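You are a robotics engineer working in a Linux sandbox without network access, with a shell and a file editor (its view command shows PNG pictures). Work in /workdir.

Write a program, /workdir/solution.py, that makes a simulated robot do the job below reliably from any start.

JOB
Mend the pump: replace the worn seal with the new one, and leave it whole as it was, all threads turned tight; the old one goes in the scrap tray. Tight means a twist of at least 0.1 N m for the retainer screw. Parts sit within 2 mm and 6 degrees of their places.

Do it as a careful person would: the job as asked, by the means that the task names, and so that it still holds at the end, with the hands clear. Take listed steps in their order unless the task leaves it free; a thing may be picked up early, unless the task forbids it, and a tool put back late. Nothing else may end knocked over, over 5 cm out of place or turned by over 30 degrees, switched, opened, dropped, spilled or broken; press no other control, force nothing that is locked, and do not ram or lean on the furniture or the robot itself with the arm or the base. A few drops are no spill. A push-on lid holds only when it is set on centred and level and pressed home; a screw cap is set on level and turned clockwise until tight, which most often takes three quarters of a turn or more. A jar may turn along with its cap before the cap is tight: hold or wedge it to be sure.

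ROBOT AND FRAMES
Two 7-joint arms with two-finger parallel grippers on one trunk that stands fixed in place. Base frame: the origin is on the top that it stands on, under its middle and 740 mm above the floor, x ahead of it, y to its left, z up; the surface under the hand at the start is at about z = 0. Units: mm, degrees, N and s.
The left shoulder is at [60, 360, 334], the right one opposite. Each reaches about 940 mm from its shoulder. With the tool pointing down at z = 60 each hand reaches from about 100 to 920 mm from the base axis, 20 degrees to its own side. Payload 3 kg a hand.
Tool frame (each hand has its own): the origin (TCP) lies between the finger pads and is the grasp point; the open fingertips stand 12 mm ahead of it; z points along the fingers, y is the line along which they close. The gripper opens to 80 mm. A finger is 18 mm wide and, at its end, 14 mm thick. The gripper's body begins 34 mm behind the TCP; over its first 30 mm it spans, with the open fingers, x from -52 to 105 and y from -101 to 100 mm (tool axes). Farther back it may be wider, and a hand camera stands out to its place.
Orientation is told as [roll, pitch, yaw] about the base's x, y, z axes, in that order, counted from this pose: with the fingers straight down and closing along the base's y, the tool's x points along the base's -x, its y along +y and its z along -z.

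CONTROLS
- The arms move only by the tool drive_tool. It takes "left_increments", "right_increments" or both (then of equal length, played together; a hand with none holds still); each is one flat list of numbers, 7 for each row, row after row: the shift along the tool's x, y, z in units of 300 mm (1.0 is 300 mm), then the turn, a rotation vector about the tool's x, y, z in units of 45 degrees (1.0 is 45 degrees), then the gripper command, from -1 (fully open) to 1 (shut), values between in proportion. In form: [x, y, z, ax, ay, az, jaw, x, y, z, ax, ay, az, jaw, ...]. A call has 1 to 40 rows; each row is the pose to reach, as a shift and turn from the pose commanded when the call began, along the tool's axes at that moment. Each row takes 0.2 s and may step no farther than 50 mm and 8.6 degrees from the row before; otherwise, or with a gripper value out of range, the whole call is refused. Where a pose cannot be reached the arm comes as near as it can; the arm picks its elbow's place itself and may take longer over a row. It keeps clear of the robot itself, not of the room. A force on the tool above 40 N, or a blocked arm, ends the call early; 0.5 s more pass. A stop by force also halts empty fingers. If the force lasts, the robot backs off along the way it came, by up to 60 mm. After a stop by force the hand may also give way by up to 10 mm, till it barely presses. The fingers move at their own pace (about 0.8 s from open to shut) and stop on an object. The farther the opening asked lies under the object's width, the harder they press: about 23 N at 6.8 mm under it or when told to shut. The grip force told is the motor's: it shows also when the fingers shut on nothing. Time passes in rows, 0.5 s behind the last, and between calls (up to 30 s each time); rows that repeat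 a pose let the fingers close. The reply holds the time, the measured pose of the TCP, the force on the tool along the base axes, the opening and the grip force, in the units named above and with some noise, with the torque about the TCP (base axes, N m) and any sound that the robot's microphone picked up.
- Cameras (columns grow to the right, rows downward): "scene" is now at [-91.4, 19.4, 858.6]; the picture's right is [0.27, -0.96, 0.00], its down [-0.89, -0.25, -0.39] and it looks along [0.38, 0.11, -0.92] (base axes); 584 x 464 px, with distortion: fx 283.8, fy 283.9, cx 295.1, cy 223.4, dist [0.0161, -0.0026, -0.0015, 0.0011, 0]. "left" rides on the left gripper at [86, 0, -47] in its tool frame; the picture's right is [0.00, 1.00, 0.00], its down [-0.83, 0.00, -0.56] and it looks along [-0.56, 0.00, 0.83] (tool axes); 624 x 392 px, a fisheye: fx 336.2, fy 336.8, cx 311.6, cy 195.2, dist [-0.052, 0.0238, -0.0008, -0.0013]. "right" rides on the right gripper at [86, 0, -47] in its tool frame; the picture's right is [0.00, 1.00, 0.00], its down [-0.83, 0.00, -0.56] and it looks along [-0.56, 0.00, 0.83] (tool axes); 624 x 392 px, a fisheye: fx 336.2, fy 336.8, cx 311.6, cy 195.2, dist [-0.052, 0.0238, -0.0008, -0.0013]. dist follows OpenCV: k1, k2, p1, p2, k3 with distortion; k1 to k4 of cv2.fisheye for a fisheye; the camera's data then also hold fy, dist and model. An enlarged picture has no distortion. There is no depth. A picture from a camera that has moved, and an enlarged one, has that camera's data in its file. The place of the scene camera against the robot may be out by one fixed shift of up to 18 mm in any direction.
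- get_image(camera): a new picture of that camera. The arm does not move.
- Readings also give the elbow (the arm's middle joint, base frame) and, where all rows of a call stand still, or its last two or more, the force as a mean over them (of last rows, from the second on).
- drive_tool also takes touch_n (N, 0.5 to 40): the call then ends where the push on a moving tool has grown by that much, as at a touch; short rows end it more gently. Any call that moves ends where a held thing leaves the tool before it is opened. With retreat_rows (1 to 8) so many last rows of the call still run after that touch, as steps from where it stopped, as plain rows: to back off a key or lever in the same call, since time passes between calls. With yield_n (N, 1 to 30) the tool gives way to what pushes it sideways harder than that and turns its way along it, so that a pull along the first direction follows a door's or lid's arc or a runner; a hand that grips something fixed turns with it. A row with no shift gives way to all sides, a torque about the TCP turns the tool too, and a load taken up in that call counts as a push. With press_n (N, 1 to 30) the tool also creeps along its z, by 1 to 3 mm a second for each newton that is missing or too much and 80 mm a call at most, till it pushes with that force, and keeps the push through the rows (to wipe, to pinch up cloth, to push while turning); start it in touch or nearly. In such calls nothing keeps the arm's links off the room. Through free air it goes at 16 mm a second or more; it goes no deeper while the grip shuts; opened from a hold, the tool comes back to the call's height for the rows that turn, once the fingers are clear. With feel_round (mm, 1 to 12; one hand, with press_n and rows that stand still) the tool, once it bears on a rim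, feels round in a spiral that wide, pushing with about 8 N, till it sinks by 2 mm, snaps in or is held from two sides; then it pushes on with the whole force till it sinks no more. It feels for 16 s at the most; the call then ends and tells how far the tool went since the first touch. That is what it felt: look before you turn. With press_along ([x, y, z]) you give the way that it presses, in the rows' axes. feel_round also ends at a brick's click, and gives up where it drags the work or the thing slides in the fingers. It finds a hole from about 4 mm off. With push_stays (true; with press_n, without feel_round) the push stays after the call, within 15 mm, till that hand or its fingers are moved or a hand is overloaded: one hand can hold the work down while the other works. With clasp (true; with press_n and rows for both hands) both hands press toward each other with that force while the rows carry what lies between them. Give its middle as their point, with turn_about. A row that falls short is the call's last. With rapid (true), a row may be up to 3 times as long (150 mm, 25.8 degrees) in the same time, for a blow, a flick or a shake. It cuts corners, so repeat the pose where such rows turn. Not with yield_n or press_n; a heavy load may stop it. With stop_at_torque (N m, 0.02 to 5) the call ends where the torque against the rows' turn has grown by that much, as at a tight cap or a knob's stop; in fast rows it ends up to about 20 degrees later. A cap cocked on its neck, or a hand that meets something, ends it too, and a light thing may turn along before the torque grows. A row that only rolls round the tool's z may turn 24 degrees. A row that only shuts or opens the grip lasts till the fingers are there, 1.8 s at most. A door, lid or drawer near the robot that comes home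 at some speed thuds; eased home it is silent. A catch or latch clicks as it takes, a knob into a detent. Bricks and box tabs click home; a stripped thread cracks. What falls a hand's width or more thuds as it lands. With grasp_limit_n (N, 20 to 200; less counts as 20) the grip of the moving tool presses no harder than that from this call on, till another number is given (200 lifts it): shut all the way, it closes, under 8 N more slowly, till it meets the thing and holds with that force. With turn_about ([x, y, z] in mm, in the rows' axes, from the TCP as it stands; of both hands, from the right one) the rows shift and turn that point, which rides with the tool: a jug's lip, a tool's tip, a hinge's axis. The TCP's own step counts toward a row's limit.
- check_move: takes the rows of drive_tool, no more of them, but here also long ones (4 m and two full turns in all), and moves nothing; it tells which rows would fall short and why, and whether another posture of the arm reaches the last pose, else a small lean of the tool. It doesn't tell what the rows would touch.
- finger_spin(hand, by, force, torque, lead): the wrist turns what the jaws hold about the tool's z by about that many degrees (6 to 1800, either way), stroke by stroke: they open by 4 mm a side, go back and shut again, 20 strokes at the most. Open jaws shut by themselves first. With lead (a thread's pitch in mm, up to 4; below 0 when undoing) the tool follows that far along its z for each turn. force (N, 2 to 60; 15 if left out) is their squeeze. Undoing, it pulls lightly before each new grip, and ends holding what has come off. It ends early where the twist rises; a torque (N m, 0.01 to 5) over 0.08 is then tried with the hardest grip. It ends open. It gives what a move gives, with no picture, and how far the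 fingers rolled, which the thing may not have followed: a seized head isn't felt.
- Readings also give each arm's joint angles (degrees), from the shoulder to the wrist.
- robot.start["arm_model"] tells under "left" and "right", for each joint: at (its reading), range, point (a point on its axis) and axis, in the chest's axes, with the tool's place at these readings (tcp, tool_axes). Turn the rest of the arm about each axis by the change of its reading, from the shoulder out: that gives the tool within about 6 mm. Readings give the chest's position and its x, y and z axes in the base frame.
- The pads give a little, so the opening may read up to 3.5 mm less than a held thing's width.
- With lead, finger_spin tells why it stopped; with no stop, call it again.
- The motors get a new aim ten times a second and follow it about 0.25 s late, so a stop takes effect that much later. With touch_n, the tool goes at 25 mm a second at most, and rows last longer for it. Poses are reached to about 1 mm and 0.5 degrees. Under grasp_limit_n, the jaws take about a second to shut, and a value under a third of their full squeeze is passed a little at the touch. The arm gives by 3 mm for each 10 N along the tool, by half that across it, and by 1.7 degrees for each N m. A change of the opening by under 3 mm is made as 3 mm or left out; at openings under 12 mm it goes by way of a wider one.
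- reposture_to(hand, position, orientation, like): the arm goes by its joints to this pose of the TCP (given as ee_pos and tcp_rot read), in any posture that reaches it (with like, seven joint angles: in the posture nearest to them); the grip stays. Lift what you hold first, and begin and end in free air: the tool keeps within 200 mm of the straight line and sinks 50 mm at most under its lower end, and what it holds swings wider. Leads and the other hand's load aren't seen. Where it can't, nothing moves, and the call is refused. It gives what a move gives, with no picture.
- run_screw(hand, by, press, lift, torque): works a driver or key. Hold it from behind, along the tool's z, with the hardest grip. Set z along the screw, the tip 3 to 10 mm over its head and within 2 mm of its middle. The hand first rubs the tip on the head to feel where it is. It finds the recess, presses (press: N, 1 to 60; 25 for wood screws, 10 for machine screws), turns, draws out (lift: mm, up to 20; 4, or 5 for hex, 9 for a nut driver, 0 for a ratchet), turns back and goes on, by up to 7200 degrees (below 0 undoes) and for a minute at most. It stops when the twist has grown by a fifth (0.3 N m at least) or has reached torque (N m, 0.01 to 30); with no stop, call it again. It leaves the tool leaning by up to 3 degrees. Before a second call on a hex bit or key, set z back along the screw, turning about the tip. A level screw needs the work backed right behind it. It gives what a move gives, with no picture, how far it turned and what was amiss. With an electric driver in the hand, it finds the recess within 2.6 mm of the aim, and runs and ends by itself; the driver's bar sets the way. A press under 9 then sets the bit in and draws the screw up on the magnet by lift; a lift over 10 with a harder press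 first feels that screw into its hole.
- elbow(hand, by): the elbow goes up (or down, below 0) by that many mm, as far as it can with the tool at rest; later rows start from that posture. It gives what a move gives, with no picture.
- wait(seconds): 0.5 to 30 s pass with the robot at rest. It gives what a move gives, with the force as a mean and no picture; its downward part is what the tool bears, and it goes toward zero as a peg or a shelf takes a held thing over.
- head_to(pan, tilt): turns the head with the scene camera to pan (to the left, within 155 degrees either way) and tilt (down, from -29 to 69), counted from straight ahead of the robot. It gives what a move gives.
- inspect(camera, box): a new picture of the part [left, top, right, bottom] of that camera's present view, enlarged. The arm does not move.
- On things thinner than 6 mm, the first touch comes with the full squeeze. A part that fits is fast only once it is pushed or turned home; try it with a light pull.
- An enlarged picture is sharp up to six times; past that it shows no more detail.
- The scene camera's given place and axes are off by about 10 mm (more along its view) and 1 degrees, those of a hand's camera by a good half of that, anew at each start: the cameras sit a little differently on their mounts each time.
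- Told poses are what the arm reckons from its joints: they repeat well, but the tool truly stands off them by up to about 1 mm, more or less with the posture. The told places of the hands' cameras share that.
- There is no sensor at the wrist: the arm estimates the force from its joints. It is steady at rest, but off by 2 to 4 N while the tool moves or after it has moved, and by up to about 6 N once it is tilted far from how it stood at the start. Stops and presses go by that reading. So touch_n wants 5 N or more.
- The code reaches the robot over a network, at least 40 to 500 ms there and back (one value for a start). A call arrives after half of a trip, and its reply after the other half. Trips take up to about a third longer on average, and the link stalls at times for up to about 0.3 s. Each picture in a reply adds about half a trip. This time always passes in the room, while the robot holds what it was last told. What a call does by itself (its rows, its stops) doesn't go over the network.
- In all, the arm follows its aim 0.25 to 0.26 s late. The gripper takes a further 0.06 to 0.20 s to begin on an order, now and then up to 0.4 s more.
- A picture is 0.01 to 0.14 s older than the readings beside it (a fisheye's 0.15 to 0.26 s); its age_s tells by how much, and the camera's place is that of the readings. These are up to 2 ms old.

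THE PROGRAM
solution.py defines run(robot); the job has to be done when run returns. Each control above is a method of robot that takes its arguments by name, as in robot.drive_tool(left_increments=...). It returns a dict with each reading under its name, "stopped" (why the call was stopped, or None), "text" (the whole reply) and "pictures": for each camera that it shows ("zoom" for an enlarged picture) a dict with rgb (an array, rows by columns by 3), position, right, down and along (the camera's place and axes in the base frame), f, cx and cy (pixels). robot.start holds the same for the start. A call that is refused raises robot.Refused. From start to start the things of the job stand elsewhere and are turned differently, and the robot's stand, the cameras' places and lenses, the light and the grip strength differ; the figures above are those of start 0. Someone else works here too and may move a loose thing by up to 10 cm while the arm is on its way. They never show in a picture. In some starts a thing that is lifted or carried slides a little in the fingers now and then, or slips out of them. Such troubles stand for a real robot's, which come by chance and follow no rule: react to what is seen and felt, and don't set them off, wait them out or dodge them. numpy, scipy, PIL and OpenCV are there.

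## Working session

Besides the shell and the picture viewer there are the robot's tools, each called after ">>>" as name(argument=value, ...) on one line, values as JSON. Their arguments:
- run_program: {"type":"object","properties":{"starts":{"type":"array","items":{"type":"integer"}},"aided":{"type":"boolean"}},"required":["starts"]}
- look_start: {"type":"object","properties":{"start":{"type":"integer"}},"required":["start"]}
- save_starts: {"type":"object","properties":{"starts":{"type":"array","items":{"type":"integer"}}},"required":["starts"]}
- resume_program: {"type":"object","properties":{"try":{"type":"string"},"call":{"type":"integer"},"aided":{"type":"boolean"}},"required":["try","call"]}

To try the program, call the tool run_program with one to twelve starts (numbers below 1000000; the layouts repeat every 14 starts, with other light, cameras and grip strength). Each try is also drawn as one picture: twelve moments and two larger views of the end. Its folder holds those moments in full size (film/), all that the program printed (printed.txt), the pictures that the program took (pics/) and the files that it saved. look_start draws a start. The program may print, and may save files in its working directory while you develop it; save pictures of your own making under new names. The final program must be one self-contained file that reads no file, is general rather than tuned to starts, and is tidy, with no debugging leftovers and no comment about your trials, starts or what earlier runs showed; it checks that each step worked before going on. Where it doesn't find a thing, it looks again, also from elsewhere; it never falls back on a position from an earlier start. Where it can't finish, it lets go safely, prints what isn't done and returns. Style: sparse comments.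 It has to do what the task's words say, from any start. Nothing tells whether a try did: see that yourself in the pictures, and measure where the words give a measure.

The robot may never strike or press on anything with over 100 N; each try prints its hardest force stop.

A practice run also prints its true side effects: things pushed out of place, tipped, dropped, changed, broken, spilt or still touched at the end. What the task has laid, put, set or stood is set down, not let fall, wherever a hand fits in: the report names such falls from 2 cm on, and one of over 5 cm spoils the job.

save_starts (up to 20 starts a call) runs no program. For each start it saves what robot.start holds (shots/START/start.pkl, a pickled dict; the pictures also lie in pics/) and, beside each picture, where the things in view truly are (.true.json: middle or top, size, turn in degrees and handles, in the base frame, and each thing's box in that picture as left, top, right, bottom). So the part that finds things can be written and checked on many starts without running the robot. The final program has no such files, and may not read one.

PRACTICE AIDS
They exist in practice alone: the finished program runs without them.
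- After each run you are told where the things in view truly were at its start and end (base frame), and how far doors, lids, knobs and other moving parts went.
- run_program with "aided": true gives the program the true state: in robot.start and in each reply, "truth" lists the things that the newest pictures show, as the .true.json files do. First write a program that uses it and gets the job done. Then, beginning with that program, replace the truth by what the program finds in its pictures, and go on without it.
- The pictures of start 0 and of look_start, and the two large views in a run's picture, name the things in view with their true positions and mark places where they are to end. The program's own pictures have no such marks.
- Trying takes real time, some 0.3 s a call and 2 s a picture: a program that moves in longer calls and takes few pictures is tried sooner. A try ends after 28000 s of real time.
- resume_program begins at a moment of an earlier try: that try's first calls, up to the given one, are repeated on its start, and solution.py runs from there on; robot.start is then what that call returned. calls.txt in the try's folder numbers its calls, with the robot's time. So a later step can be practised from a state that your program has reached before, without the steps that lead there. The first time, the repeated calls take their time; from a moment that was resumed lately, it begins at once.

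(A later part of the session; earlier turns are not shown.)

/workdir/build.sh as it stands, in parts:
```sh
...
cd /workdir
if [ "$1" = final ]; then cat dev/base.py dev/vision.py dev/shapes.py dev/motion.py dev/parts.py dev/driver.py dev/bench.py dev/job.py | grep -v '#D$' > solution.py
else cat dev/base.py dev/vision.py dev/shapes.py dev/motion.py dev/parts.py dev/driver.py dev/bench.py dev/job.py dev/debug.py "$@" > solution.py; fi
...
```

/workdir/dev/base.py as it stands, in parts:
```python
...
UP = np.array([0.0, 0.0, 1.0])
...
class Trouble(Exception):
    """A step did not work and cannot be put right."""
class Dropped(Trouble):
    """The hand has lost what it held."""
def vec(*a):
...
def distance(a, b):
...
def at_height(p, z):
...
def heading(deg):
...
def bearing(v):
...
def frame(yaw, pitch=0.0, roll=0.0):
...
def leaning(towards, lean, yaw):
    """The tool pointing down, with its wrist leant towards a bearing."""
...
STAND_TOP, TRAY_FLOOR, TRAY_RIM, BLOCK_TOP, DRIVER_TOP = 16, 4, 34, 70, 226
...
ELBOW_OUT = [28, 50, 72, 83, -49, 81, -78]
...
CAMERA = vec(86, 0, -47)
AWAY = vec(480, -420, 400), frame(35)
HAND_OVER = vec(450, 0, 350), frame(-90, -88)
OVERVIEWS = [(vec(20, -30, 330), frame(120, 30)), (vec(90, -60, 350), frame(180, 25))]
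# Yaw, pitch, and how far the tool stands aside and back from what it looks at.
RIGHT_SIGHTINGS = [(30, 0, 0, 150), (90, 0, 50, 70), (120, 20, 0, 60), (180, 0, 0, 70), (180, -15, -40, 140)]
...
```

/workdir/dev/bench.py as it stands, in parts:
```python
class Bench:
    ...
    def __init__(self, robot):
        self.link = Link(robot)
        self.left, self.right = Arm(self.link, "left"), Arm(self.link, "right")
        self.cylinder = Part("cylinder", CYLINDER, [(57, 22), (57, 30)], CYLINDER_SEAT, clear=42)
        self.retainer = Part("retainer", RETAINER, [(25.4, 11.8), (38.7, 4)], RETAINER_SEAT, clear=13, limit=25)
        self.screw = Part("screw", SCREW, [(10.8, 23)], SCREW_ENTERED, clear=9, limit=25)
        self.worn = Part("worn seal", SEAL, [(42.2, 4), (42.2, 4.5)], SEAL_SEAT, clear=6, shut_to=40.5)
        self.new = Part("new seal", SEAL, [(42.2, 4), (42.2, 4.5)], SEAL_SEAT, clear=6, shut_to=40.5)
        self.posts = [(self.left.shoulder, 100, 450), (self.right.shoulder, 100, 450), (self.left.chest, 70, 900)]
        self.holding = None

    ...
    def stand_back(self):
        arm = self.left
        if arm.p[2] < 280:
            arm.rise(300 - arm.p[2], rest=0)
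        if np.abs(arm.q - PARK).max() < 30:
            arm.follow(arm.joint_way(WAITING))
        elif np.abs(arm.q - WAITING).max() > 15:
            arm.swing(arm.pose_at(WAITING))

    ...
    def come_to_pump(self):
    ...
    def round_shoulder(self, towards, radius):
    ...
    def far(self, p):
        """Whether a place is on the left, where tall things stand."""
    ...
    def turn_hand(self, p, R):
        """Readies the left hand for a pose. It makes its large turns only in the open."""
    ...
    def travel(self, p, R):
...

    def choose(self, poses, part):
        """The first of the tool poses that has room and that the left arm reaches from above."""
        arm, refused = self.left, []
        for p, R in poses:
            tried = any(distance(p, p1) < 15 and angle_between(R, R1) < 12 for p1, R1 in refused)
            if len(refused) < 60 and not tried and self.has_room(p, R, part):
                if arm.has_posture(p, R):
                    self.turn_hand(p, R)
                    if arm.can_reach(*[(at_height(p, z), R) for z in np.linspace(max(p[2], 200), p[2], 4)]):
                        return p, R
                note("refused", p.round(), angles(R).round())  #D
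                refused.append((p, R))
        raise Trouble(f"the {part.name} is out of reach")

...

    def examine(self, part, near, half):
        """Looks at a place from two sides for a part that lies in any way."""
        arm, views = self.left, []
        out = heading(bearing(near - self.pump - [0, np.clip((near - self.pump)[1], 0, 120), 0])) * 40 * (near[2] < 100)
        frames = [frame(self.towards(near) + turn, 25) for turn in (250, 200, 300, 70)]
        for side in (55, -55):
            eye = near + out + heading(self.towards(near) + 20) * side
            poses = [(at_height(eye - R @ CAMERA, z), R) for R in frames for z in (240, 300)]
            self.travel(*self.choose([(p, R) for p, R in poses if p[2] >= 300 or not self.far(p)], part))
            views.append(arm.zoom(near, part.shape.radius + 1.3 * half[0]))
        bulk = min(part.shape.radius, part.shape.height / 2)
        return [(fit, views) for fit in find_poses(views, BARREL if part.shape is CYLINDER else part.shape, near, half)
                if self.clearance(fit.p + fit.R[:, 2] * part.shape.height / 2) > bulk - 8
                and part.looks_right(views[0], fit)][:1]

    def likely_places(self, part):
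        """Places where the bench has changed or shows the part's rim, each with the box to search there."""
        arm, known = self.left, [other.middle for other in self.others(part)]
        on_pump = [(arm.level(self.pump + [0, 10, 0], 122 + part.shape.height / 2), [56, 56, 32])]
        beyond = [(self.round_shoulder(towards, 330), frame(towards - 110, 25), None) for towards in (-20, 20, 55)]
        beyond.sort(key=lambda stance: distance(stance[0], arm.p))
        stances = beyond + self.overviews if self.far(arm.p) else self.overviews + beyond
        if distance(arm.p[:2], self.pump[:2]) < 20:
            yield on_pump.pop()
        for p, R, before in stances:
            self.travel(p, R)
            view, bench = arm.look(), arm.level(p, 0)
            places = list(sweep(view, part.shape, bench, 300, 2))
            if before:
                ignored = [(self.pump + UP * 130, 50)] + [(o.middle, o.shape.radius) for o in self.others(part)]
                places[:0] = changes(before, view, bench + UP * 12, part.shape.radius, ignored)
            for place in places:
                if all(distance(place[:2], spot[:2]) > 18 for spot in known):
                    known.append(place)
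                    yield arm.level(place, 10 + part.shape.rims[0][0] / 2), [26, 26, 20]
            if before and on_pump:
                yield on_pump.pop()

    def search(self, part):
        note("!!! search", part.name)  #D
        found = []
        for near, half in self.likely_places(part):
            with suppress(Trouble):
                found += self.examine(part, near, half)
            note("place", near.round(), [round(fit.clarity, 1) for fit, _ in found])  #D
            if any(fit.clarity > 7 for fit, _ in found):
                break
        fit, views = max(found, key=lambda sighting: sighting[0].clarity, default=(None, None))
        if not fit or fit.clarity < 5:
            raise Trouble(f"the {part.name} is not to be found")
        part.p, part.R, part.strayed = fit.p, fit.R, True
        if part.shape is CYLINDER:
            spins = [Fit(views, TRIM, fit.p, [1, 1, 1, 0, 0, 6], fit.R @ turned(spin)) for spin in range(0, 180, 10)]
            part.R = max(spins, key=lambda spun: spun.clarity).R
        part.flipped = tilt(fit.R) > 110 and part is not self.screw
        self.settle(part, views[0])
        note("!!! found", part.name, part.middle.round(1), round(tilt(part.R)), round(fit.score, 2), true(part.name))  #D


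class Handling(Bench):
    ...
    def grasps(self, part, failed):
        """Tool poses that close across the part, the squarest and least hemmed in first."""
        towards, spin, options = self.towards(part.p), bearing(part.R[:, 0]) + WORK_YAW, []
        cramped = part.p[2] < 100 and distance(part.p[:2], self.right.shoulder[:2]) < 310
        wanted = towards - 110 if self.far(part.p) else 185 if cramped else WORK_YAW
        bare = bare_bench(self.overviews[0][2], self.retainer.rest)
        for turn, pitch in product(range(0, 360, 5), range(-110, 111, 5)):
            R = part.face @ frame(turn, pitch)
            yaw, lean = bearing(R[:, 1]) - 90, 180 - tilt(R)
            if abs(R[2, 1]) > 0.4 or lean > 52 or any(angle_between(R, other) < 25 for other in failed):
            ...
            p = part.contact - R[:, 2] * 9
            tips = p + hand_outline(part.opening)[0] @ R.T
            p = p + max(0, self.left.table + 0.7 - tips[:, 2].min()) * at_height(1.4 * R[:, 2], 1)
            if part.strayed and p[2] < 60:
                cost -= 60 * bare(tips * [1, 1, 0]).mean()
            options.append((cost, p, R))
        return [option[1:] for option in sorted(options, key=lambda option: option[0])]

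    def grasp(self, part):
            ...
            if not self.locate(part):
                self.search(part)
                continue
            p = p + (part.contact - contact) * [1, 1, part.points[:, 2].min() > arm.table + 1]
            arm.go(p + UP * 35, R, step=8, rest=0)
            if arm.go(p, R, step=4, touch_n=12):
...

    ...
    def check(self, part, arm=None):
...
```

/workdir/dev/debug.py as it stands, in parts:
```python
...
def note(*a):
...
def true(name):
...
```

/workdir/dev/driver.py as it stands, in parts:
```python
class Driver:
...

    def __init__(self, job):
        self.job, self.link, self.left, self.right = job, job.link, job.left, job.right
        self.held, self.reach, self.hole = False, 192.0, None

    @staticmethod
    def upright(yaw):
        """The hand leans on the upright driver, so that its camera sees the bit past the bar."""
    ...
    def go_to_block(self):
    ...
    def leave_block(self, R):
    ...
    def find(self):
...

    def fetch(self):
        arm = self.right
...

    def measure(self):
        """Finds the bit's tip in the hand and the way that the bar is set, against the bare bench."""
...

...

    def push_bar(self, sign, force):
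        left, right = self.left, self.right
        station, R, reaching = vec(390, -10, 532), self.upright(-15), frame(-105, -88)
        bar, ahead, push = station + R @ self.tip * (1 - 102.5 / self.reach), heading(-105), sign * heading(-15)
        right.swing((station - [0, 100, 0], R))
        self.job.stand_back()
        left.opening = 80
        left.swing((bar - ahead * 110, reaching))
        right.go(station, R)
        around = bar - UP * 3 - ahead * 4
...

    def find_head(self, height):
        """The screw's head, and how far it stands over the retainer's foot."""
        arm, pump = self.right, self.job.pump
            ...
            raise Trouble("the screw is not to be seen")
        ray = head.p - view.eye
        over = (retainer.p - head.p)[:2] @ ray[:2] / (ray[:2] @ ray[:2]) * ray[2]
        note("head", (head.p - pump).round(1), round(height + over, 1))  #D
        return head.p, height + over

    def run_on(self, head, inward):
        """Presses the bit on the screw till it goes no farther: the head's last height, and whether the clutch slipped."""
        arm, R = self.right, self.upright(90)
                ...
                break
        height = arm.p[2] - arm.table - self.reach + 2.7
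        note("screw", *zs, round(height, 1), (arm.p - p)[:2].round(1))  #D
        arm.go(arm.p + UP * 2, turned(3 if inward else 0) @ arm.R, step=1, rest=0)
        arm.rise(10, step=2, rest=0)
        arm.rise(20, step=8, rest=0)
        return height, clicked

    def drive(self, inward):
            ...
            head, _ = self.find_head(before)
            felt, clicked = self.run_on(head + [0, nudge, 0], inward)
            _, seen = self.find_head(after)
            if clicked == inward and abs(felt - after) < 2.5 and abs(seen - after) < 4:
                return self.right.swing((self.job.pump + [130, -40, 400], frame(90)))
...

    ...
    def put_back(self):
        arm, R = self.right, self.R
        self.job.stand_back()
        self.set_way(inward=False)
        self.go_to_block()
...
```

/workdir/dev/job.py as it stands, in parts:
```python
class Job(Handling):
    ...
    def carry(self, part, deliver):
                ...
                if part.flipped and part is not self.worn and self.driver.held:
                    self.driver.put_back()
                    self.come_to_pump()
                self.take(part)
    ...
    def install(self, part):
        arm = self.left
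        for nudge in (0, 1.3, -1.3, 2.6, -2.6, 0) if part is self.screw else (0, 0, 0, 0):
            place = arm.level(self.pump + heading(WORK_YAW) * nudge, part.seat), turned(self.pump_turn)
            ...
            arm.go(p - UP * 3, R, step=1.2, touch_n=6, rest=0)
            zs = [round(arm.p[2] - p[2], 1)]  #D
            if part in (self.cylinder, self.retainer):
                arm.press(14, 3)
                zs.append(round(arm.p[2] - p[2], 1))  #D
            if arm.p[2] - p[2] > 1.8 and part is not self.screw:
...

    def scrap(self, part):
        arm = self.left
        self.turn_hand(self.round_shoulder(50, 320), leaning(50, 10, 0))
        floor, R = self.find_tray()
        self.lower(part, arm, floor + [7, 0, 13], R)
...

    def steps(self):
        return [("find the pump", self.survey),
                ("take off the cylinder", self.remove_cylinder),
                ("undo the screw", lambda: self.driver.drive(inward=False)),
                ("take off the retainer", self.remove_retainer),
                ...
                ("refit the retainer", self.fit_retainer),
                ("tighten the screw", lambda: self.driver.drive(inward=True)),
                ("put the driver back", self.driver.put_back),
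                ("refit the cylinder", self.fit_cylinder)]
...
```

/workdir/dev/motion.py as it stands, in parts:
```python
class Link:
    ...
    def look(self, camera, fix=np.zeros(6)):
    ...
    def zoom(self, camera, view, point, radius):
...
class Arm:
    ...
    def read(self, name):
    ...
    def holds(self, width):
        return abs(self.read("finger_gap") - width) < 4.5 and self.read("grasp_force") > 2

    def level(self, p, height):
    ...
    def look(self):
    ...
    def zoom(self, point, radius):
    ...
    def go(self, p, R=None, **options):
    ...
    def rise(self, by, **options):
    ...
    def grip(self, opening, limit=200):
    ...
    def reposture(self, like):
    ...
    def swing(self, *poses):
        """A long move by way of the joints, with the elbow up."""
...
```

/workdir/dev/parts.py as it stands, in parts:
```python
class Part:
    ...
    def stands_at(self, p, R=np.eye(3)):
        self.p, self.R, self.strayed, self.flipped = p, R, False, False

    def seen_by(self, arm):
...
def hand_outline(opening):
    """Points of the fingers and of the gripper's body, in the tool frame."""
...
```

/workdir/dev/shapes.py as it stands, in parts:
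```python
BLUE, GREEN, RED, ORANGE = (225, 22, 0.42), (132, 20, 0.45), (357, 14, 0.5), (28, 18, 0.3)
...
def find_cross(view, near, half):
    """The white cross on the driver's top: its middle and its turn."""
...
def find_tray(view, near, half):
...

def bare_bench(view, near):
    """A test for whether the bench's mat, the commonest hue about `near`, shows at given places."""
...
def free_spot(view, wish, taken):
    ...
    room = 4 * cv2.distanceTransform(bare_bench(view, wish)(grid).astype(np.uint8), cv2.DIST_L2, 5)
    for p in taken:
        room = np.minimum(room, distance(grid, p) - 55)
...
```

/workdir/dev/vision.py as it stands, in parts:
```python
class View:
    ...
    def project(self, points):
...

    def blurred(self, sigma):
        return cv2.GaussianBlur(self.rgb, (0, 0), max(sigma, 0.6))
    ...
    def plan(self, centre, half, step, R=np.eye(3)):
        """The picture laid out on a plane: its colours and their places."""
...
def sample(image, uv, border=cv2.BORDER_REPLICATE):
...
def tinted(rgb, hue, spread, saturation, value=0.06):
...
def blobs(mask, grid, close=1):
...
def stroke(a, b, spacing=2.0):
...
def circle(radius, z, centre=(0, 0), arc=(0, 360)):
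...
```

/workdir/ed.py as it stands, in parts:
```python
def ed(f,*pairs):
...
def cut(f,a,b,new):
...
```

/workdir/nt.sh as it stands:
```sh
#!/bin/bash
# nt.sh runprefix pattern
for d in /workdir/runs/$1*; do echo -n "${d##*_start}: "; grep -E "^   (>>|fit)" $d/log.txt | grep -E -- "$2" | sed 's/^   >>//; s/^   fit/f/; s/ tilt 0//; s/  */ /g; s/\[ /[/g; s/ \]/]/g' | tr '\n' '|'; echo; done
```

```bash
cd /workdir; python3 - <<'E'
from ed import *
ed('dev/base.py','''HAND_OVER = vec(450, 0, 350), frame(-90, -88)
''','''HAND_OVER = vec(450, 0, 350), frame(-90, -88)
STATION, REACHING = vec(390, -10, 532), frame(-105, -88)
''')
ed('dev/vision.py','''    def blurred(self, sigma):''','''    def over(self, seen, foot):
        """The point on the line of sight through `seen` that stands over `foot`."""
        ray = seen - self.eye
        return seen + ray * ((foot - seen)[:2] @ ray[:2]) / (ray[:2] @ ray[:2])

    def blurred(self, sigma):''')
cut('dev/shapes.py','def bare_bench(','    for p in taken:','''def find_handle(view, near, half):
    """The lying driver: the middle of its handle and the way to its tip."""
    rgb, grid = view.plan(near, half, 1.0)
    bar = grid[tinted(rgb, *RED) | tinted(rgb, *GREEN)]
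    for blob in blobs(tinted(rgb, *BLUE), grid, 7):
        ahead, behind = (np.sum(distance(bar, blob.centre + blob.along * end) < 30) for end in (62, -62))
        if 95 < blob.length < 160 and 36 < blob.width < 80 and ahead != behind:
            return blob.centre, blob.along * np.sign(ahead - behind)
    return None


def mat_tint(view, near):
    return np.median(cv2.cvtColor(view.plan(near, 150, 4)[0], cv2.COLOR_RGB2HSV)[..., 0]), 25, 0.15


def bare_bench(views, tint):
    """A test for whether places are empty: some view shows the bench's mat behind them."""
    mats = [tinted(view.blurred(0.6), *tint).astype(np.float32) for view in views]
    return lambda points: sum(sample(mat, view.project(points), cv2.BORDER_CONSTANT)[..., 0]
                              for view, mat in zip(views, mats)) > 0.5


def free_spot(view, wish, taken):
    _, grid = view.plan(wish, 200, 4)
    room = 4 * cv2.distanceTransform(bare_bench([view], mat_tint(view, wish))(grid).astype(np.uint8), cv2.DIST_L2, 5)
''')
ed('dev/motion.py','''return abs(self.read("finger_gap") - width) < 4.5 and''','''return -4.5 < self.read("finger_gap") - width < 2.3 and''')
ed('dev/parts.py','''        self.p, self.R, self.strayed, self.flipped = p, R, False, False
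''','''        self.p, self.R, self.strayed, self.flipped, self.views = p, R, False, False, []
''')
f='dev/bench.py'
cut(f,'''    def examine(self''','''        bulk = min(''','''    def look_down(self, near, aside, radius):
        """An enlarged picture of a place, with the left camera so far aside from over it."""
        frames = [frame(self.towards(near) + turn, 25) for turn in (250, 200, 300, 70)]
        poses = [(at_height(near + aside - R @ CAMERA, z), R) for R in frames for z in (240, 300)]
        self.travel(*self.choose([(p, R) for p, R in poses if p[2] >= 300 or not self.far(p)]))
        return self.left.zoom(near, radius)

    def lookouts(self, near):
        """Pictures of the whole bench, first where a thing was lost, each with the earlier one from there."""
        beyond = [(self.round_shoulder(towards, 330), frame(towards - 110, 25), None) for towards in (-20, 20, 55)]
        beyond.sort(key=lambda stance: distance(stance[0], near))
        for p, R, before in beyond + self.overviews if self.far(near) else self.overviews + beyond:
            self.travel(p, R)
            yield self.left.look(), before

    def examine(self, part, near, half):
        """Looks at a place from two sides for a part that lies in any way."""
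        out = heading(bearing(near - self.pump - [0, np.clip((near - self.pump)[1], 0, 120), 0])) * 40 * (near[2] < 100)
        views = [self.look_down(near, out + heading(self.towards(near) + 20) * side, part.shape.radius + 1.3 * half[0])
                 for side in (55, -55)]
''')
cut(f,'''        beyond = [(self.round_shoulder(towards, 330), frame(towards - 110, 25), None) for towards in (-20, 20, 55)]
        beyond.sort(key=lambda stance: distance(stance[0], arm.p))''','''            places = list(sweep''','''        if distance(arm.p[:2], self.pump[:2]) < 20:
            yield on_pump.pop()
        for view, before in self.lookouts(arm.p):
            bench = arm.level(arm.p, 0)
''')
ed(f,'''    def choose(self, poses, part):''','''    def choose(self, poses, part=None):''',
'''        raise Trouble(f"the {part.name} is out of reach")''','''        raise Trouble(f"the {part.name if part else 'place'} is out of reach")''',
'''        part.p, part.R, part.strayed = fit.p, fit.R, True
''','''        part.p, part.R, part.strayed, part.views = fit.p, fit.R, True, views + [self.left.look()]
''',
'''        bare = bare_bench(self.overviews[0][2], self.retainer.rest)
''','''        bare = bare_bench(part.views, mat_tint(self.overviews[0][2], self.retainer.rest))
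''',
'''            tips = p + hand_outline(part.opening)[0] @ R.T
''','''            tips, body = (p + outline @ R.T for outline in hand_outline(part.opening))
''',
'''                cost -= 60 * bare(tips * [1, 1, 0]).mean()
''','''                cost -= 200 * bare(tips).mean() + 60 * bare(body[:56]).mean()
''',
'''clear=6, shut_to=40.5)
        self.new''','''clear=6, shut_to=40.5, limit=25)
        self.new''','''clear=6, shut_to=40.5)
        self.posts''','''clear=6, shut_to=40.5, limit=25)
        self.posts''')
f='dev/driver.py'
ed(f,'''
    def __init__(self, job):''','''
    name, opening = "driver", 62

    def __init__(self, job):''','''        self.held, self.reach, self.hole = False, 192.0, None
''','''        self.held = self.fell = False
''')
cut(f,'''    def fetch(self):''','''    def measure(self):''','''    def grip(self, top, R):
        arm = self.right
        arm.go(top + UP * 18, R, rest=0)
        arm.go(top - UP * 28, R, step=5, touch_n=15)
        arm.grip(0)
        self.held, self.reach = arm.holds(42) and arm.p[2] < top[2] - 20, 220 + arm.p[2] - top[2]
        if not self.held:
            arm.grip(self.opening)
            arm.go(top + UP * 45, R, step=15)
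        return self.held

    def take_from_block(self):
        arm = self.right
        arm.opening = 80
        self.go_to_block()
        for _ in range(4):
            top, turn = self.find()
            self.hole, R = arm.level(top, BLOCK_TOP), self.upright(180 + turn)
            arm.go(self.hole + [15, -80, 240], R)
            arm.reposture(ELBOW_OUT)
            arm.go(top + UP * 45, R)
            cross = find_cross(arm.zoom(top, 45), top, 30)
            if cross:
                self.hole, self.R = arm.level(cross[0], BLOCK_TOP), self.upright(180 + cross[1])
                note("cross", cross[0].round(1), round(cross[1], 1))  #D
                if self.grip(cross[0], self.R):
                    arm.rise(80, step=8)
                    self.check()
                    return self.leave_block(self.R)
        raise Trouble("the driver cannot be gripped")

    def find_fallen(self, near):
        for view, _ in self.job.lookouts(near):
            handle = find_handle(view, self.left.level(view.eye, 38), 450)
            handle = handle and find_handle(self.job.look_down(handle[0], 0, 130), handle[0], 130)
            if handle:
                return handle
        return None

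    def pick_up(self, middle, tipwards):
        """Lifts the lying driver with the left hand; returns the way of its green end in the tool frame."""
        job, arm = self.job, self.left
        R, arm.opening = frame(bearing(-tipwards), 2), self.opening
        p, R = job.choose([(arm.level(middle + tipwards * along, 30), R) for along in (40, 32)], self)
        job.travel(p + UP * 50, R)
        if not arm.go(p, R, step=4, touch_n=14):
            arm.grip(0)
        if not arm.holds(42):
            arm.grip(self.opening)
        arm.rise(60, step=6)
        if not arm.holds(42):
            raise Dropped("the fallen driver cannot be gripped")
        bar, ways = arm.p + arm.R @ [61.5 - (p - middle) @ tipwards, 0, 9], np.array([[0, 1, 0], [0, -1, 0], [0, 0, -1]])
        spots = bar + (19 * ways[:, None] + stroke((-9, 0, 0), (9, 0, 0), 1)) @ arm.R.T
        colours = arm.zoom(bar, 40).colours(spots)
        green = (tinted(colours, *GREEN).sum(1) - tinted(colours, *RED).sum(1)) @ ways
        note("!!! green", green, tinted(colours, *GREEN).sum(1), tinted(colours, *RED).sum(1))  #D
        return green * (abs(green) == abs(green).max())

    def hand_over(self, green):
        left, right = self.left, self.right
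        self.job.stand_back()
        left.swing((STATION - UP * 70, REACHING))
        top, R = left.p + left.R[:, 2] * 9 + UP * 96, self.upright(bearing(-left.R @ green))
        right.opening = self.opening
        right.swing((top + [0, -160, 70], R))
        sightings = []
        for aside in (R @ CAMERA * [1, 1, 0], 0):
            right.go(top + UP * 45 - aside, R)
            view = right.zoom(top, 45)
            sightings.append(find_cross(view, top, 30))
        note("!!! hand-over", top.round(1), sightings, true("electric cross screwdriver"))  #D
        if not left.holds(42):
            raise Dropped("the driver left the hand")
        if not all(sightings) or not self.grip(view.over(sightings[1][0], sightings[0][0]), R):
            raise Trouble("the driver cannot be handed over")
        left.grip(80)
        left.go(left.p - left.R[:, 2] * 110, step=15)
        right.go(STATION - [0, 100, 0])
        self.job.stand_back()

    def fetch(self):
        if self.fell:
            lost, self.left.opening = self.right.p if self.left.p[2] > 300 else self.left.p, 80
            if distance(self.right.p[:2], self.hole[:2]) < 170:
                self.leave_block(self.R)
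            self.job.come_to_pump()
            handle = self.find_fallen(lost)
            if handle:
                return self.hand_over(self.pick_up(*handle))
        self.take_from_block()

    def use(self, work, *args):
        """Does a piece of work with the driver, taking it up again if it slips out."""
        self.job.stand_back()
        for _ in range(5):
            try:
                if not self.held:
                    self.fetch()
                return work(*args)
            except Dropped:
                note("!!! dropped driver", self.right.p)  #D
                self.held, self.fell, self.right.opening = False, True, 80
        raise Trouble("the driver does not stay in the hand")

''')
ed(f,'''        station, R, reaching = vec(390, -10, 532), self.upright(-15), frame(-105, -88)
''','''        R = self.upright(-15)
''','''        ray = head.p - view.eye
        over = (retainer.p - head.p)[:2] @ ray[:2] / (ray[:2] @ ray[:2]) * ray[2]
        note("head", (head.p - pump).round(1), round(height + over, 1))  #D
        return head.p, height + over
''','''        note("head", (head.p - pump).round(1), view.over(head.p, retainer.p)[2].round(1))  #D
        return head.p, view.over(head.p, retainer.p)[2]
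''','''"""The screw's head, and how far it stands over the retainer's foot."""''','''"""The screw's head if it stands at this height, and the height that it seems to have."""''',
'''        self.job.stand_back()
        if not self.held:
            self.fetch()
        for nudge''','''        for nudge''','''        arm, R = self.right, self.R
        self.job.stand_back()
''','''        arm, R = self.right, self.R
''',
'''        zs = [round(arm.p[2] - p[2], 1)]  #D
        for k''','''        zs = [round(arm.p[2] - p[2], 1)]  #D
        if arm.p[2] - p[2] > 2.5:
            self.reach += arm.p[2] - p[2] + 1
        for k''',
'''        height = arm.p[2] - arm.table - self.reach + 2.7
        note("screw", *zs, round(height, 1), (arm.p - p)[:2].round(1))  #D
''','''        note("screw", *zs, round(arm.p[2] - arm.table - self.reach + 2.7, 1), (arm.p - p)[:2].round(1))  #D
''','''        return height, clicked
''','''        return clicked
''','''till it goes no farther: the head's last height, and whether the clutch slipped."""''','''till it goes no farther; tells whether the clutch slipped."""''',
'''            felt, clicked = self.run_on''','''            clicked = self.run_on''','''abs(felt - after) < 2.5 and abs(seen - after) < 4:''','''abs(seen - after) < 3:''')
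s=open(f).read(); i=s.index('    def push_bar'); j=s.index('    def find_head')
open(f,'w').write(s[:i]+s[i:j].replace('station','STATION').replace('reaching','REACHING')+s[j:])
f='dev/job.py'
ed(f,'''                    self.driver.put_back()
''','''                    self.driver.use(self.driver.put_back)
''','''                self.search(part)
        raise Trouble(f"the {part.name} cannot be brought''','''                self.search(part)
                if part is self.worn and self.in_tray(part):
                    return None
        raise Trouble(f"the {part.name} cannot be brought''',
'''    def scrap(self, part):
        arm = self.left
        self.turn_hand(self.round_shoulder(50, 320), leaning(50, 10, 0))
''','''    def in_tray(self, part):
        if not tinted(part.views[0].colours(part.middle + circle(25, 0)), *RED).any():
            return False
        floor, R = self.find_tray()
        return np.all(np.abs((part.middle - floor) @ R) < [41, 56, 24])

    def scrap(self, part):
        arm = self.left
''','''        arm = self.left
        for towards in (50, 65''','''        arm = self.left
        self.turn_hand(self.round_shoulder(50, 320), leaning(50, 10, 0))
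        for towards in (50, 65''',
'''lambda: self.driver.drive(inward=False)''','''lambda: driver.use(driver.drive, False)''','''lambda: self.driver.drive(inward=True)''','''lambda: driver.use(driver.drive, True)''',
'''("put the driver back", self.driver.put_back)''','''("put the driver back", lambda: driver.use(driver.put_back))''','''    def steps(self):
''','''    def steps(self):
        driver = self.driver
''')
E
cat > dev/ddrop.py <<'E'


# practice harness: lets the driver fall once, then goes on till the screw is undone and the driver is back
HD=dict(left=None,job=None)
_steps=Job.steps
def steps(self):
    r=np.random.default_rng(int(abs(self.link.robot.start["pictures"]["scene"]["position"][0]*1000))+5)
    HD.update(job=self,left=r.uniform(0,3000)); s=_steps(self)
    return s[:3]+[s[7],s[8]]
Job.steps=steps
_playd=Arm.play
def playd(self,poses,**options):
    if HD["left"] is not None and self.side=="right" and HD["job"].driver.held and not options:
        p=self.p
        for k,(p1,R1) in enumerate(poses):
            HD["left"]-=distance(p,p1); p=p1
            if HD["left"]<0:
                HD["left"]=None; _playd(self,poses[:k]); self.opening=80
                note("!!! INJECT",p.round()); _playd(self,poses[k:k+2]); self.grip(80)
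                raise Dropped("injected")
    return _playd(self,poses,**options)
Arm.play=playd
E
./build.sh dev/ddrop.py
```

```text
1611 solution.py
```

>>> run_program(starts=[0,1,2,3], aided=true)

```text
start 0: the program ran to its end; ended at 203 s after 106 calls; force stops 0; side effects: none; picture: runs/028_start0/film.png
truly, at the start (base frame, mm): new seal middle [250.0, -260.0, 20.0], turned -90.0 degrees; finned cylinder middle [190.0, -40.0, 134.0], turned -90.0 degrees; cup seal leaflet middle [483.0, 404.0, 133.0], turned -93.0 degrees; electric cross screwdriver middle [211.0, 390.0, 159.0], turned -90.0 degrees
truly, at the end (base frame, mm): new seal middle [250.0, -260.0, 20.0], turned -90.0 degrees; seal retainer middle [190.0, -40.0, 139.0], turned -90.0 degrees; finned cylinder middle [431.0, -170.0, 24.0], turned -90.0 degrees; retainer screw middle [190.0, -40.0, 143.0], turned 31.0 degrees; worn seal middle [190.0, -40.0, 134.0], turned -90.0 degrees; scrap tray top [250.0, 600.0, 4.0], turned -180.0 degrees; cup seal leaflet middle [483.0, 404.0, 133.0], turned -93.0 degrees
truly, parts that move: way bar (green end pushed in: it drives in; red: o slides from -5 (shut) to 5 (open) mm: -5 at the start, -5 to -5 on the way, -5 at the end; electric cross screwdriver shaft turns from 0 (shut) to 360 (open) degrees: -0 at the start, -0 to 6247 on the way, 6247 at the end
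Stopped: the driver is out of reach. Not done: undo the screw, tighten the screw, put the driver back.

start 1: the program ran to its end; ended at 450 s after 235 calls; force stops 0; side effects: rs block power is still touched; picture: runs/028_start1/film.png
truly, at the start (base frame, mm): new seal middle [250.0, -260.0, 20.0], turned -90.0 degrees; finned cylinder middle [190.0, -40.0, 134.0], turned -90.0 degrees; scrap tray top [250.0, 600.0, 4.0], turned -180.0 degrees; cup seal leaflet middle [497.0, 444.0, 133.0], turned -79.0 degrees; electric cross screwdriver middle [211.0, 390.0, 159.0], turned -90.0 degrees
truly, at the end (base frame, mm): new seal middle [250.0, -260.0, 20.0], turned -90.0 degrees; seal retainer middle [190.0, -40.0, 139.0], turned -91.0 degrees; finned cylinder middle [431.0, -169.0, 24.0], turned -90.0 degrees; retainer screw middle [190.0, -40.0, 137.0], turned 145.0 degrees; worn seal middle [190.0, -40.0, 134.0], turned -90.0 degrees; scrap tray top [250.0, 600.0, 4.0], turned -180.0 degrees; way bar (green end pushed in: it drives in; red: o middle [424.0, 191.0, 457.0], slid to 5.0 (shut -5.0, open 5.0); electric cross screwdriver middle [470.0, 170.0, 457.0], turned -115.0 degrees; electric cross screwdriver shaft middle [376.0, 213.0, 446.0], turned to 3828.0 degrees (shut 0.0, open 360.0)
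truly, parts that move: way bar (green end pushed in: it drives in; red: o slides from -5 (shut) to 5 (open) mm: -5 at the start, -5 to 5 on the way, 5 at the end; electric cross screwdriver shaft turns from 0 (shut) to 360 (open) degrees: -0 at the start, -0 to 6120.9 on the way, 3828 at the end
Stopped: the driver cannot be handed over. Not done: put the driver back.

start 2: the program ran to its end; ended at 216 s after 117 calls; force stops 0; side effects: none; picture: runs/028_start2/film.png
truly, at the start (base frame, mm): new seal middle [250.0, -310.0, 20.0], turned -90.0 degrees; finned cylinder middle [190.0, -90.0, 134.0], turned -90.0 degrees; scrap tray top [250.0, 550.0, 4.0], turned -180.0 degrees; cup seal leaflet middle [473.0, 410.0, 133.0], turned -89.0 degrees; electric cross screwdriver middle [211.0, 340.0, 159.0], turned -90.0 degrees; tool block middle [210.0, 340.0, 35.0], turned -90.0 degrees
truly, at the end (base frame, mm): new seal middle [250.0, -310.0, 20.0], turned -90.0 degrees; seal retainer middle [190.0, -90.0, 139.0], turned -90.0 degrees; finned cylinder middle [431.0, -219.0, 24.0], turned -90.0 degrees; retainer screw middle [190.0, -90.0, 137.0], turned -90.0 degrees; worn seal middle [190.0, -90.0, 134.0], turned -90.0 degrees; scrap tray top [250.0, 550.0, 4.0], turned -180.0 degrees; electric cross screwdriver middle [246.0, -40.0, 125.0], turned -169.0 degrees; returned twin pump middle [181.0, -30.0, 120.0], turned -90.0 degrees; way bar (green end pushed in: it drives in; red: o middle [271.0, -60.0, 86.0], slid to -5.0 (shut -5.0, open 5.0); electric cross screwdriver shaft middle [297.0, -72.0, 41.0], turned to 0.0 degrees (shut 0.0, open 360.0); cup seal leaflet middle [473.0, 410.0, 133.0], turned -89.0 degrees
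truly, parts that move: way bar (green end pushed in: it drives in; red: o slides from -5 (shut) to 5 (open) mm: -5 at the start, -5 to -5 on the way, -5 at the end; electric cross screwdriver shaft turns from 0 (shut) to 360 (open) degrees: -0 at the start, -0 to -0 on the way, 0 at the end
Stopped: the driver is not to be found. Not done: undo the screw, tighten the screw, put the driver back.

start 3: the program ran to its end; ended at 334 s after 185 calls; force stops 0; side effects: rs block power is still touched; picture: runs/028_start3/film.png
truly, at the start (base frame, mm): new seal middle [250.0, -260.0, 20.0], turned -90.0 degrees; finned cylinder middle [190.0, -40.0, 134.0], turned -90.0 degrees; scrap tray top [250.0, 600.0, 4.0], turned -180.0 degrees; cup seal leaflet middle [492.0, 430.0, 133.0], turned -96.0 degrees; electric cross screwdriver middle [211.0, 390.0, 159.0], turned -90.0 degrees; way bar (green end pushed in: it drives in; red: o middle [216.0, 390.0, 108.0], slid to -5.0 (shut -5.0, open 5.0)
truly, at the end (base frame, mm): new seal middle [250.0, -260.0, 20.0], turned -90.0 degrees; seal retainer middle [190.0, -40.0, 139.0], turned -91.0 degrees; finned cylinder middle [429.0, -172.0, 24.0], turned -90.0 degrees; retainer screw middle [190.0, -40.0, 137.0], turned 176.0 degrees; worn seal middle [190.0, -40.0, 134.0], turned -90.0 degrees; scrap tray top [250.0, 600.0, 4.0], turned -180.0 degrees; way bar (green end pushed in: it drives in; red: o middle [421.0, 192.0, 456.0], slid to -5.0 (shut -5.0, open 5.0); electric cross screwdriver middle [467.0, 171.0, 459.0], turned -114.0 degrees; electric cross screwdriver shaft middle [372.0, 214.0, 464.0], turned to 2778.7 degrees (shut 0.0, open 360.0)
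truly, parts that move: way bar (green end pushed in: it drives in; red: o slides from -5 (shut) to 5 (open) mm: -5 at the start, -5 to 5 on the way, -5 at the end; electric cross screwdriver shaft turns from 0 (shut) to 360 (open) degrees: -0 at the start, -0 to 5076.4 on the way, 2778.7 at the end
Stopped: the driver cannot be handed over. Not done: put the driver back.
```

```bash
cd /workdir; ./nt.sh 028 '!!!|refused' | sed 's/array//g'; python3 lg.py 028_start0 92-106 'electric' | cut -c1-250; n=$(grep -oP '>>\K\d+(?= !!! hand-over)' runs/028_start3/log.txt); python3 lg.py 028_start3 $((n-20))-$((n+6)) electric | cut -c1-200
```

```text
0: 88 !!! INJECT [320. -80. 400.]|90 !!! dropped driver [319.9 -79. 399.4]|
1: 147 !!! INJECT [226. 312. 310.]|149 !!! dropped driver [225.5 311. 310.8]|175 !!! dropped driver [479.2 -419.6 400.8]|198 !!! dropped driver [479.2 -419.7 400.8]|221 !!! green [0 0 20] [0 0 0] [0 0 20]|232 !!! hand-over [387.8 -18. 557.5] [None, (([390.38290307, -9.44780349, 557.51733072]), -15.88367694132122)] ([389.0, -17.0, 491.0], 4)|
2: 72 !!! INJECT [315. -104. 411.]|74 !!! dropped driver [318.6 -121. 403.5]|
3: 143 !!! INJECT [383. -105. 519.]|145 !!! dropped driver [379.2 -101.9 510.]|171 !!! green [0 0 11] [0 0 0] [0 0 11]|182 !!! hand-over [387.7 -18.9 557.7] [None, (([389.44351984, -24.11194774, 557.72367062]), -14.550713050614904)] ([389.0, -15.0, 490.0], 5)|
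92 repos r 171.2 [480.8,-419.5,400.6] [0,0,35.3] F [-0.9,-0.4,-1] g 80.0 0.1
93 l 174.6 [441.9,181.8,463.1] [-0.1,-0.1,-25] F [1.6,-0.7,-1.2] g 79.7 0.0
94 repos l 176.2 [441.7,182,463.1] [-0.1,-0.1,-25] F [1.6,-0.4,-1.2] g 79.7 0.0
95 l 181.3 [291.1,-7.6,325.7] [-0.1,-0.2,175.4] F [2,0.2,-1.7] g 79.7 0.1
96 l 183.9 [210,-39.9,280.1] [-0.3,0.3,120.2] F [3.2,-0.3,-1.2] g 79.7 0.1
97 l 185.9 [320.9,-80.5,229.2] [-0.2,0.3,120.2] F [1.3,-0.8,-0.2] g 79.7 0.0
98 l 188.9 [320.3,-79.3,230.2] [0.1,24.8,-180] F [1.6,-0.5,-0.5] g 79.7 0.0
99 l 190.9 [279.8,-99.5,350] [0,24.8,180] F [0.2,0.6,-2.4] g 79.7 0.1
100 get
101 check_move every row is in reach
102 l 193.8 [262,52.6,299.6] [0.3,25,-158] F [0.8,-1.2,-0.9] g 79.7 0.1
103 ins
Traceback (most recent call last):
 File "solution.py",line 1528,in run
 todo[0][1]()
 ~~~~~~~~~~^^
 File "solution.py",line 1505,in <lambda>
 ("undo the screw",lambda: driver.use(driver.drive,False)),
 ~~~~~~~~~~^^^^^^^^^^^^^^^^^^^^^
 File "solution.py",line 808,in use
 self.fetch()
 ~~~~~~~~~~^^
 File "solution.py",line 799,in fetch
 return self.hand_over(self.pick_up(*handle))
 ~~~~~~~~~~~~^^^^^^^^^
 File "solution.py",line 753,in pick_up
 p,R = job.choose([(arm.level(middle + tipwards * along,30),R) for along in (40,32)],self)
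 ~~~~~~~~~~^^^^^^^^^^^^^^^^^^^^^^^^^^^^^^^^^^^^^^^^^^^^^^^^^^^^^^^^^^^^^^^^^^^^^^^^^^^^^
 File "solution.py",line 1056,in choose
 raise Trouble(f"the {part.name if part else place} is out of reach")
<run_path>.Trouble: the driver is out of reach

104 r 196.4 [480.5,-419.8,460.3] [0,0,35.3] F [0.6,0.1,-1.2] g 80.0 0.1
105 l 201.2 [442.1,181.5,464.1] [0.2,0.1,-25.2] F [2.1,-0.8,-1.5] g 61.8 0.1
106 repos l 202.6 [442.4,181.9,464.2] [0.2,0.1,-25.3] F [1.5,-1.5,-0.7] g 61.8 0.0
162 l 286.5 [503.5,-131.3,240] [-0.6,25.1,-153.6] F [0,0.7,0] g 79.9 0.1
163 ins
164 l 288.7 [318.6,-81.8,229] [-0.5,25.1,-153.7] F [0.7,0.2,1.2] g 61.8 0.1
165 l 294.3 [319.1,-81.2,230.7] [0,1.8,11.3] F [0.2,1.7,0.5] g 61.8 0.0
166 check_move every row is in reach
167 l 297.2 [525.1,-115,79.6] [-0.3,2,10.7] F [1,1,1] g 61.8 0.1
168 l 300.6 [525.3,-113.9,30.7] [0.2,2.1,10.8] F [-0.7,0.1,-0.3] g 61.8 0.0 {touch_n: 14}
169 l 302.2 [525.2,-113.8,30.7] [0.1,2.2,10.8] F [-0.8,0.2,-0.1] g 42.1 42.8 {grasp_limit_n: 200}
 T: electric cross ([553,-108,27],-78,95)
170 l 305.0 [524.8,-114.3,90.5] [0.2,2.3,10.8] F [1.7,0.9,-3.1] g 42.1 43.0
 T: electric cross ([552,-108,86],-78,95)
171 ins
 >>171 !!! green [0 0 11] [0 0 0] [0 0 11]
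172 l 307.1 [524.8,-114.1,300] [0.2,2.3,10.8] F [0.5,1.1,-3] g 42.1 42.4
 T: electric cross ([552,-108,296],-78,95)
173 l 310.0 [440.5,181.8,462.7] [0.1,0,-25] F [0.4,-0.3,-2.6] g 42.1 43.2
 T: electric cross ([465,171,459],-114,93)
174 repos l 311.3 [440.7,181.6,462.8] [0.1,0,-25] F [0.6,0,-2] g 42.1 43.1
 T: electric cross ([466,171,459],-114,93)
175 l 315.9 [390.1,-10.1,461.8] [-1,-87.7,-103.8] F [0.8,4.3,-3.8] g 42.1 42.7
 T: electric cross ([390,-15,490],165,5)
176 repos l 317.5 [390,-10.2,462.1] [-3.1,-87.6,-101.8] F [0.9,2.7,-2.7] g 42.1 42.9
177 r 320.4 [388.2,-179.1,628.3] [0.3,-5.9,75.1] F [1.5,-2.6,-0.9] g 61.8 0.0
178 repos r 321.6 [388.3,-179.5,628.5] [0.3,-5.9,75.1] F [0.3,-3.1,0.7] g 61.8 0.1
179 r 324.0 [410.9,69.4,602.7] [-0.1,-6,75] F [-1.5,-1.4,0.6] g 61.8 0.1
180 ins
181 r 325.7 [387.5,-19.3,602.3] [-0.1,-6,75] F [0,-0.5,1.5] g 61.8 0.0
 T: electric cross ([389,-15,490],165,5)
182 ins
 >>182 !!! hand-over [387.7 -18.9 557.7] [None,(array([389.44351984,-24.11194774,557.72367062]),-14.550713050614904)] ([389,-15,490],5)
Traceback (most recent call last):
 File "solution.py",line 1528,in run
 todo[0][1]()
 ~~~~~~~~~~^^
 File "solution.py",line 1511,in <lambda>
 ("put the driver back",lambda: driver.use(driver.put_back)),
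 ~~~~~~~~~~^^^^^^^^^^^^^^^^^
 File "solution.py",line 808,in use
 self.fetch()
 ~~~~~~~~~~^^
 File "solution.py",line 799,in fetch
 return self.hand_over(self.pick_up(*handle))
 ~~~~~~~~~~~~~~^^^^^^^^^^^^^^^^^^^^^^^
 File "solution.py",line 785,in hand_over
 raise Trouble("the driver cannot be handed over")
<run_path>.Trouble: the driver cannot be handed over

183 r 327.8 [388.1,-19.7,662] [-0.1,-6,75] F [-1.4,-1.1,-0.2] g 61.8 0.0
 T: electric cross ([390,-15,490],165,5)
184 l 332.5 [442.3,181.6,462.6] [-0.2,0.1,-25.1] F [0.2,0.2,-2.5] g 41.9 43.1
 T: electric cross ([467,171,459],-114,93)
185 repos l 333.9 [442.2,181.6,462.3] [-0.4,-0.1,-25] F [1.1,1.2,-3.2] g 41.9 42.8
 T: electric cross ([467,171,458],-114,93)
```

```bash
cd /workdir; Q=1 python3 lg.py 028_start1 169-175,192-198,215-220 'electric,block' | cut -c1-200; python3 pm.py 3 0.6 028_start1:$(grep -P '^16\d inspect' runs/028_start1/log.txt | cut -d' ' -f1 | head -1),221 028_start0:103
```

```text
169 l 301.7 [350.2,311.8,299.9] [0,1.9,-2.6] F [0.9,-0.5,0.9] Tz -0.11 g 61.8 0.0 q [13,-45,-4,163,-2,64,9]
170 l 310.3 [349.8,311.1,101.1] [-0.1,2,-2.7] F [0.2,1.3,1.2] Tz 0.02 g 61.8 0.0 q [21,-9,-14,174,-7,18,11] {touch_n: 10}
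171 l 311.9 [350.3,312.4,82.1] [-0.1,1.9,-2.7] F [0.7,0.8,0.2] Tz 0.04 g 61.8 0.0 q [23,-4,-15,173,-3,12,9] {touch_n: 10}
172 l 315.2 [350.1,311.4,31.2] [0.2,2.1,-2.3] F [0.7,-0.3,0.1] Tz -0.02 g 61.8 0.1 q [16,12,0,170,21,1,-8] {touch_n: 14}
173 l 316.7 [349.2,311.5,32] [0.1,2.2,-2.4] F [-1,0.4,4.4] Tz -0.1 g 48.1 27.2 q [15,11,0,170,21,1,-8] {grasp_limit_n: 200}
 T: electric cross ([378,311,26],-92,89)
174 l 317.8 [349.2,311.5,30.8] [0.1,2.2,-2.4] F [0.7,1.1,0.3] Tz -0.03 g 62.1 0.1 q [15,12,0,170,21,1,-8] {grasp_limit_n: 200}
175 l 320.6 [349.8,311.8,91.1] [0.2,2.2,-2.4] F [-1,0.5,-0.1] Tz -0.05 g 62.1 0.1 q [25,-6,-18,173,-7,15,12]
 >>175 !!! dropped driver [479.2 -419.6 400.8]
192 l 352.8 [349.3,313.4,299.9] [-0.1,2,-3.2] F [-1.2,-0.1,0.6] Tz -0.18 g 62.1 0.0 q [9,-45,0,163,0,64,6]
193 l 361.3 [350,313.5,101.4] [-0.1,2,-2.7] F [0.2,1.4,0.8] Tz 0.06 g 62.1 0.0 q [27,-10,-22,174,-11,18,14] {touch_n: 10}
194 l 362.9 [349.3,313,81.4] [0.6,1.9,-2.7] F [1.9,0.3,0.2] Tz 0.04 g 62.1 0.0 q [29,-4,-22,173,-9,12,13] {touch_n: 10}
195 l 366.2 [349.4,312.9,31] [-0.3,2.1,-3] F [0.2,1,2] Tz 0.02 g 62.1 0.0 q [18,12,0,169,34,2,-19] {touch_n: 14}
196 l 367.7 [349.2,312.8,30.7] [-0.3,2.2,-3] F [-0.3,0.8,1.5] Tz -0.07 g 45.8 27.8 q [18,12,0,169,34,2,-19] {grasp_limit_n: 200}
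 T: electric cross ([378,312,26],-93,88)
197 l 368.7 [349.2,312.8,30.7] [-0.3,2.2,-3] F [-0.2,1,1.4] Tz -0.06 g 61.8 0.1 q [18,12,0,169,34,2,-19] {grasp_limit_n: 200}
 T: electric cross ([377,314,25],-94,86)
198 l 371.4 [349.3,313.5,91] [-0.3,2.2,-3] F [-0.8,0.8,1.8] Tz 0.06 g 61.8 0.0 q [30,-7,-24,173,-9,15,12]
 >>198 !!! dropped driver [479.2 -419.7 400.8]
215 l 403.7 [348.4,316.5,299.6] [0,1.8,-4.5] F [0.5,-0.1,0.8] Tz 0.07 g 61.8 0.0 q [8,-46,0,163,0,64,4]
216 l 412.3 [347.5,315.9,101.8] [-0.2,2.3,-4.1] F [1.4,1.2,-0.9] Tz 0.0 g 61.8 0.0 q [-14,-11,28,174,17,19,-7] {touch_n: 10}
217 l 413.9 [348.3,316.5,81.5] [0,1.8,-4.1] F [-0.7,0.7,0.3] Tz -0.04 g 61.8 0.1 q [-18,-4,30,174,11,12,-3] {touch_n: 10}
218 l 417.2 [347.6,316.7,31.2] [0,2.2,-4.5] F [0.1,0.3,0.9] Tz -0.11 g 61.8 0.1 q [-7,12,4,169,-39,2,32] {touch_n: 14}
219 l 418.9 [347.4,316.7,31.2] [0,2.2,-4.6] F [-2.5,-0.8,2.1] Tz -0.05 g 42.9 28.4 q [-7,12,5,169,-39,2,32] {grasp_limit_n: 200}
 T: electric cross ([377,315,25],-94,86)
220 l 421.6 [347.4,316.6,91.5] [0,2.4,-4.6] F [0.7,1.2,-2.1] Tz -0.04 g 42.9 28.4 q [-22,-8,36,173,18,16,-8]
 T: electric cross ([377,315,85],-94,86)
```

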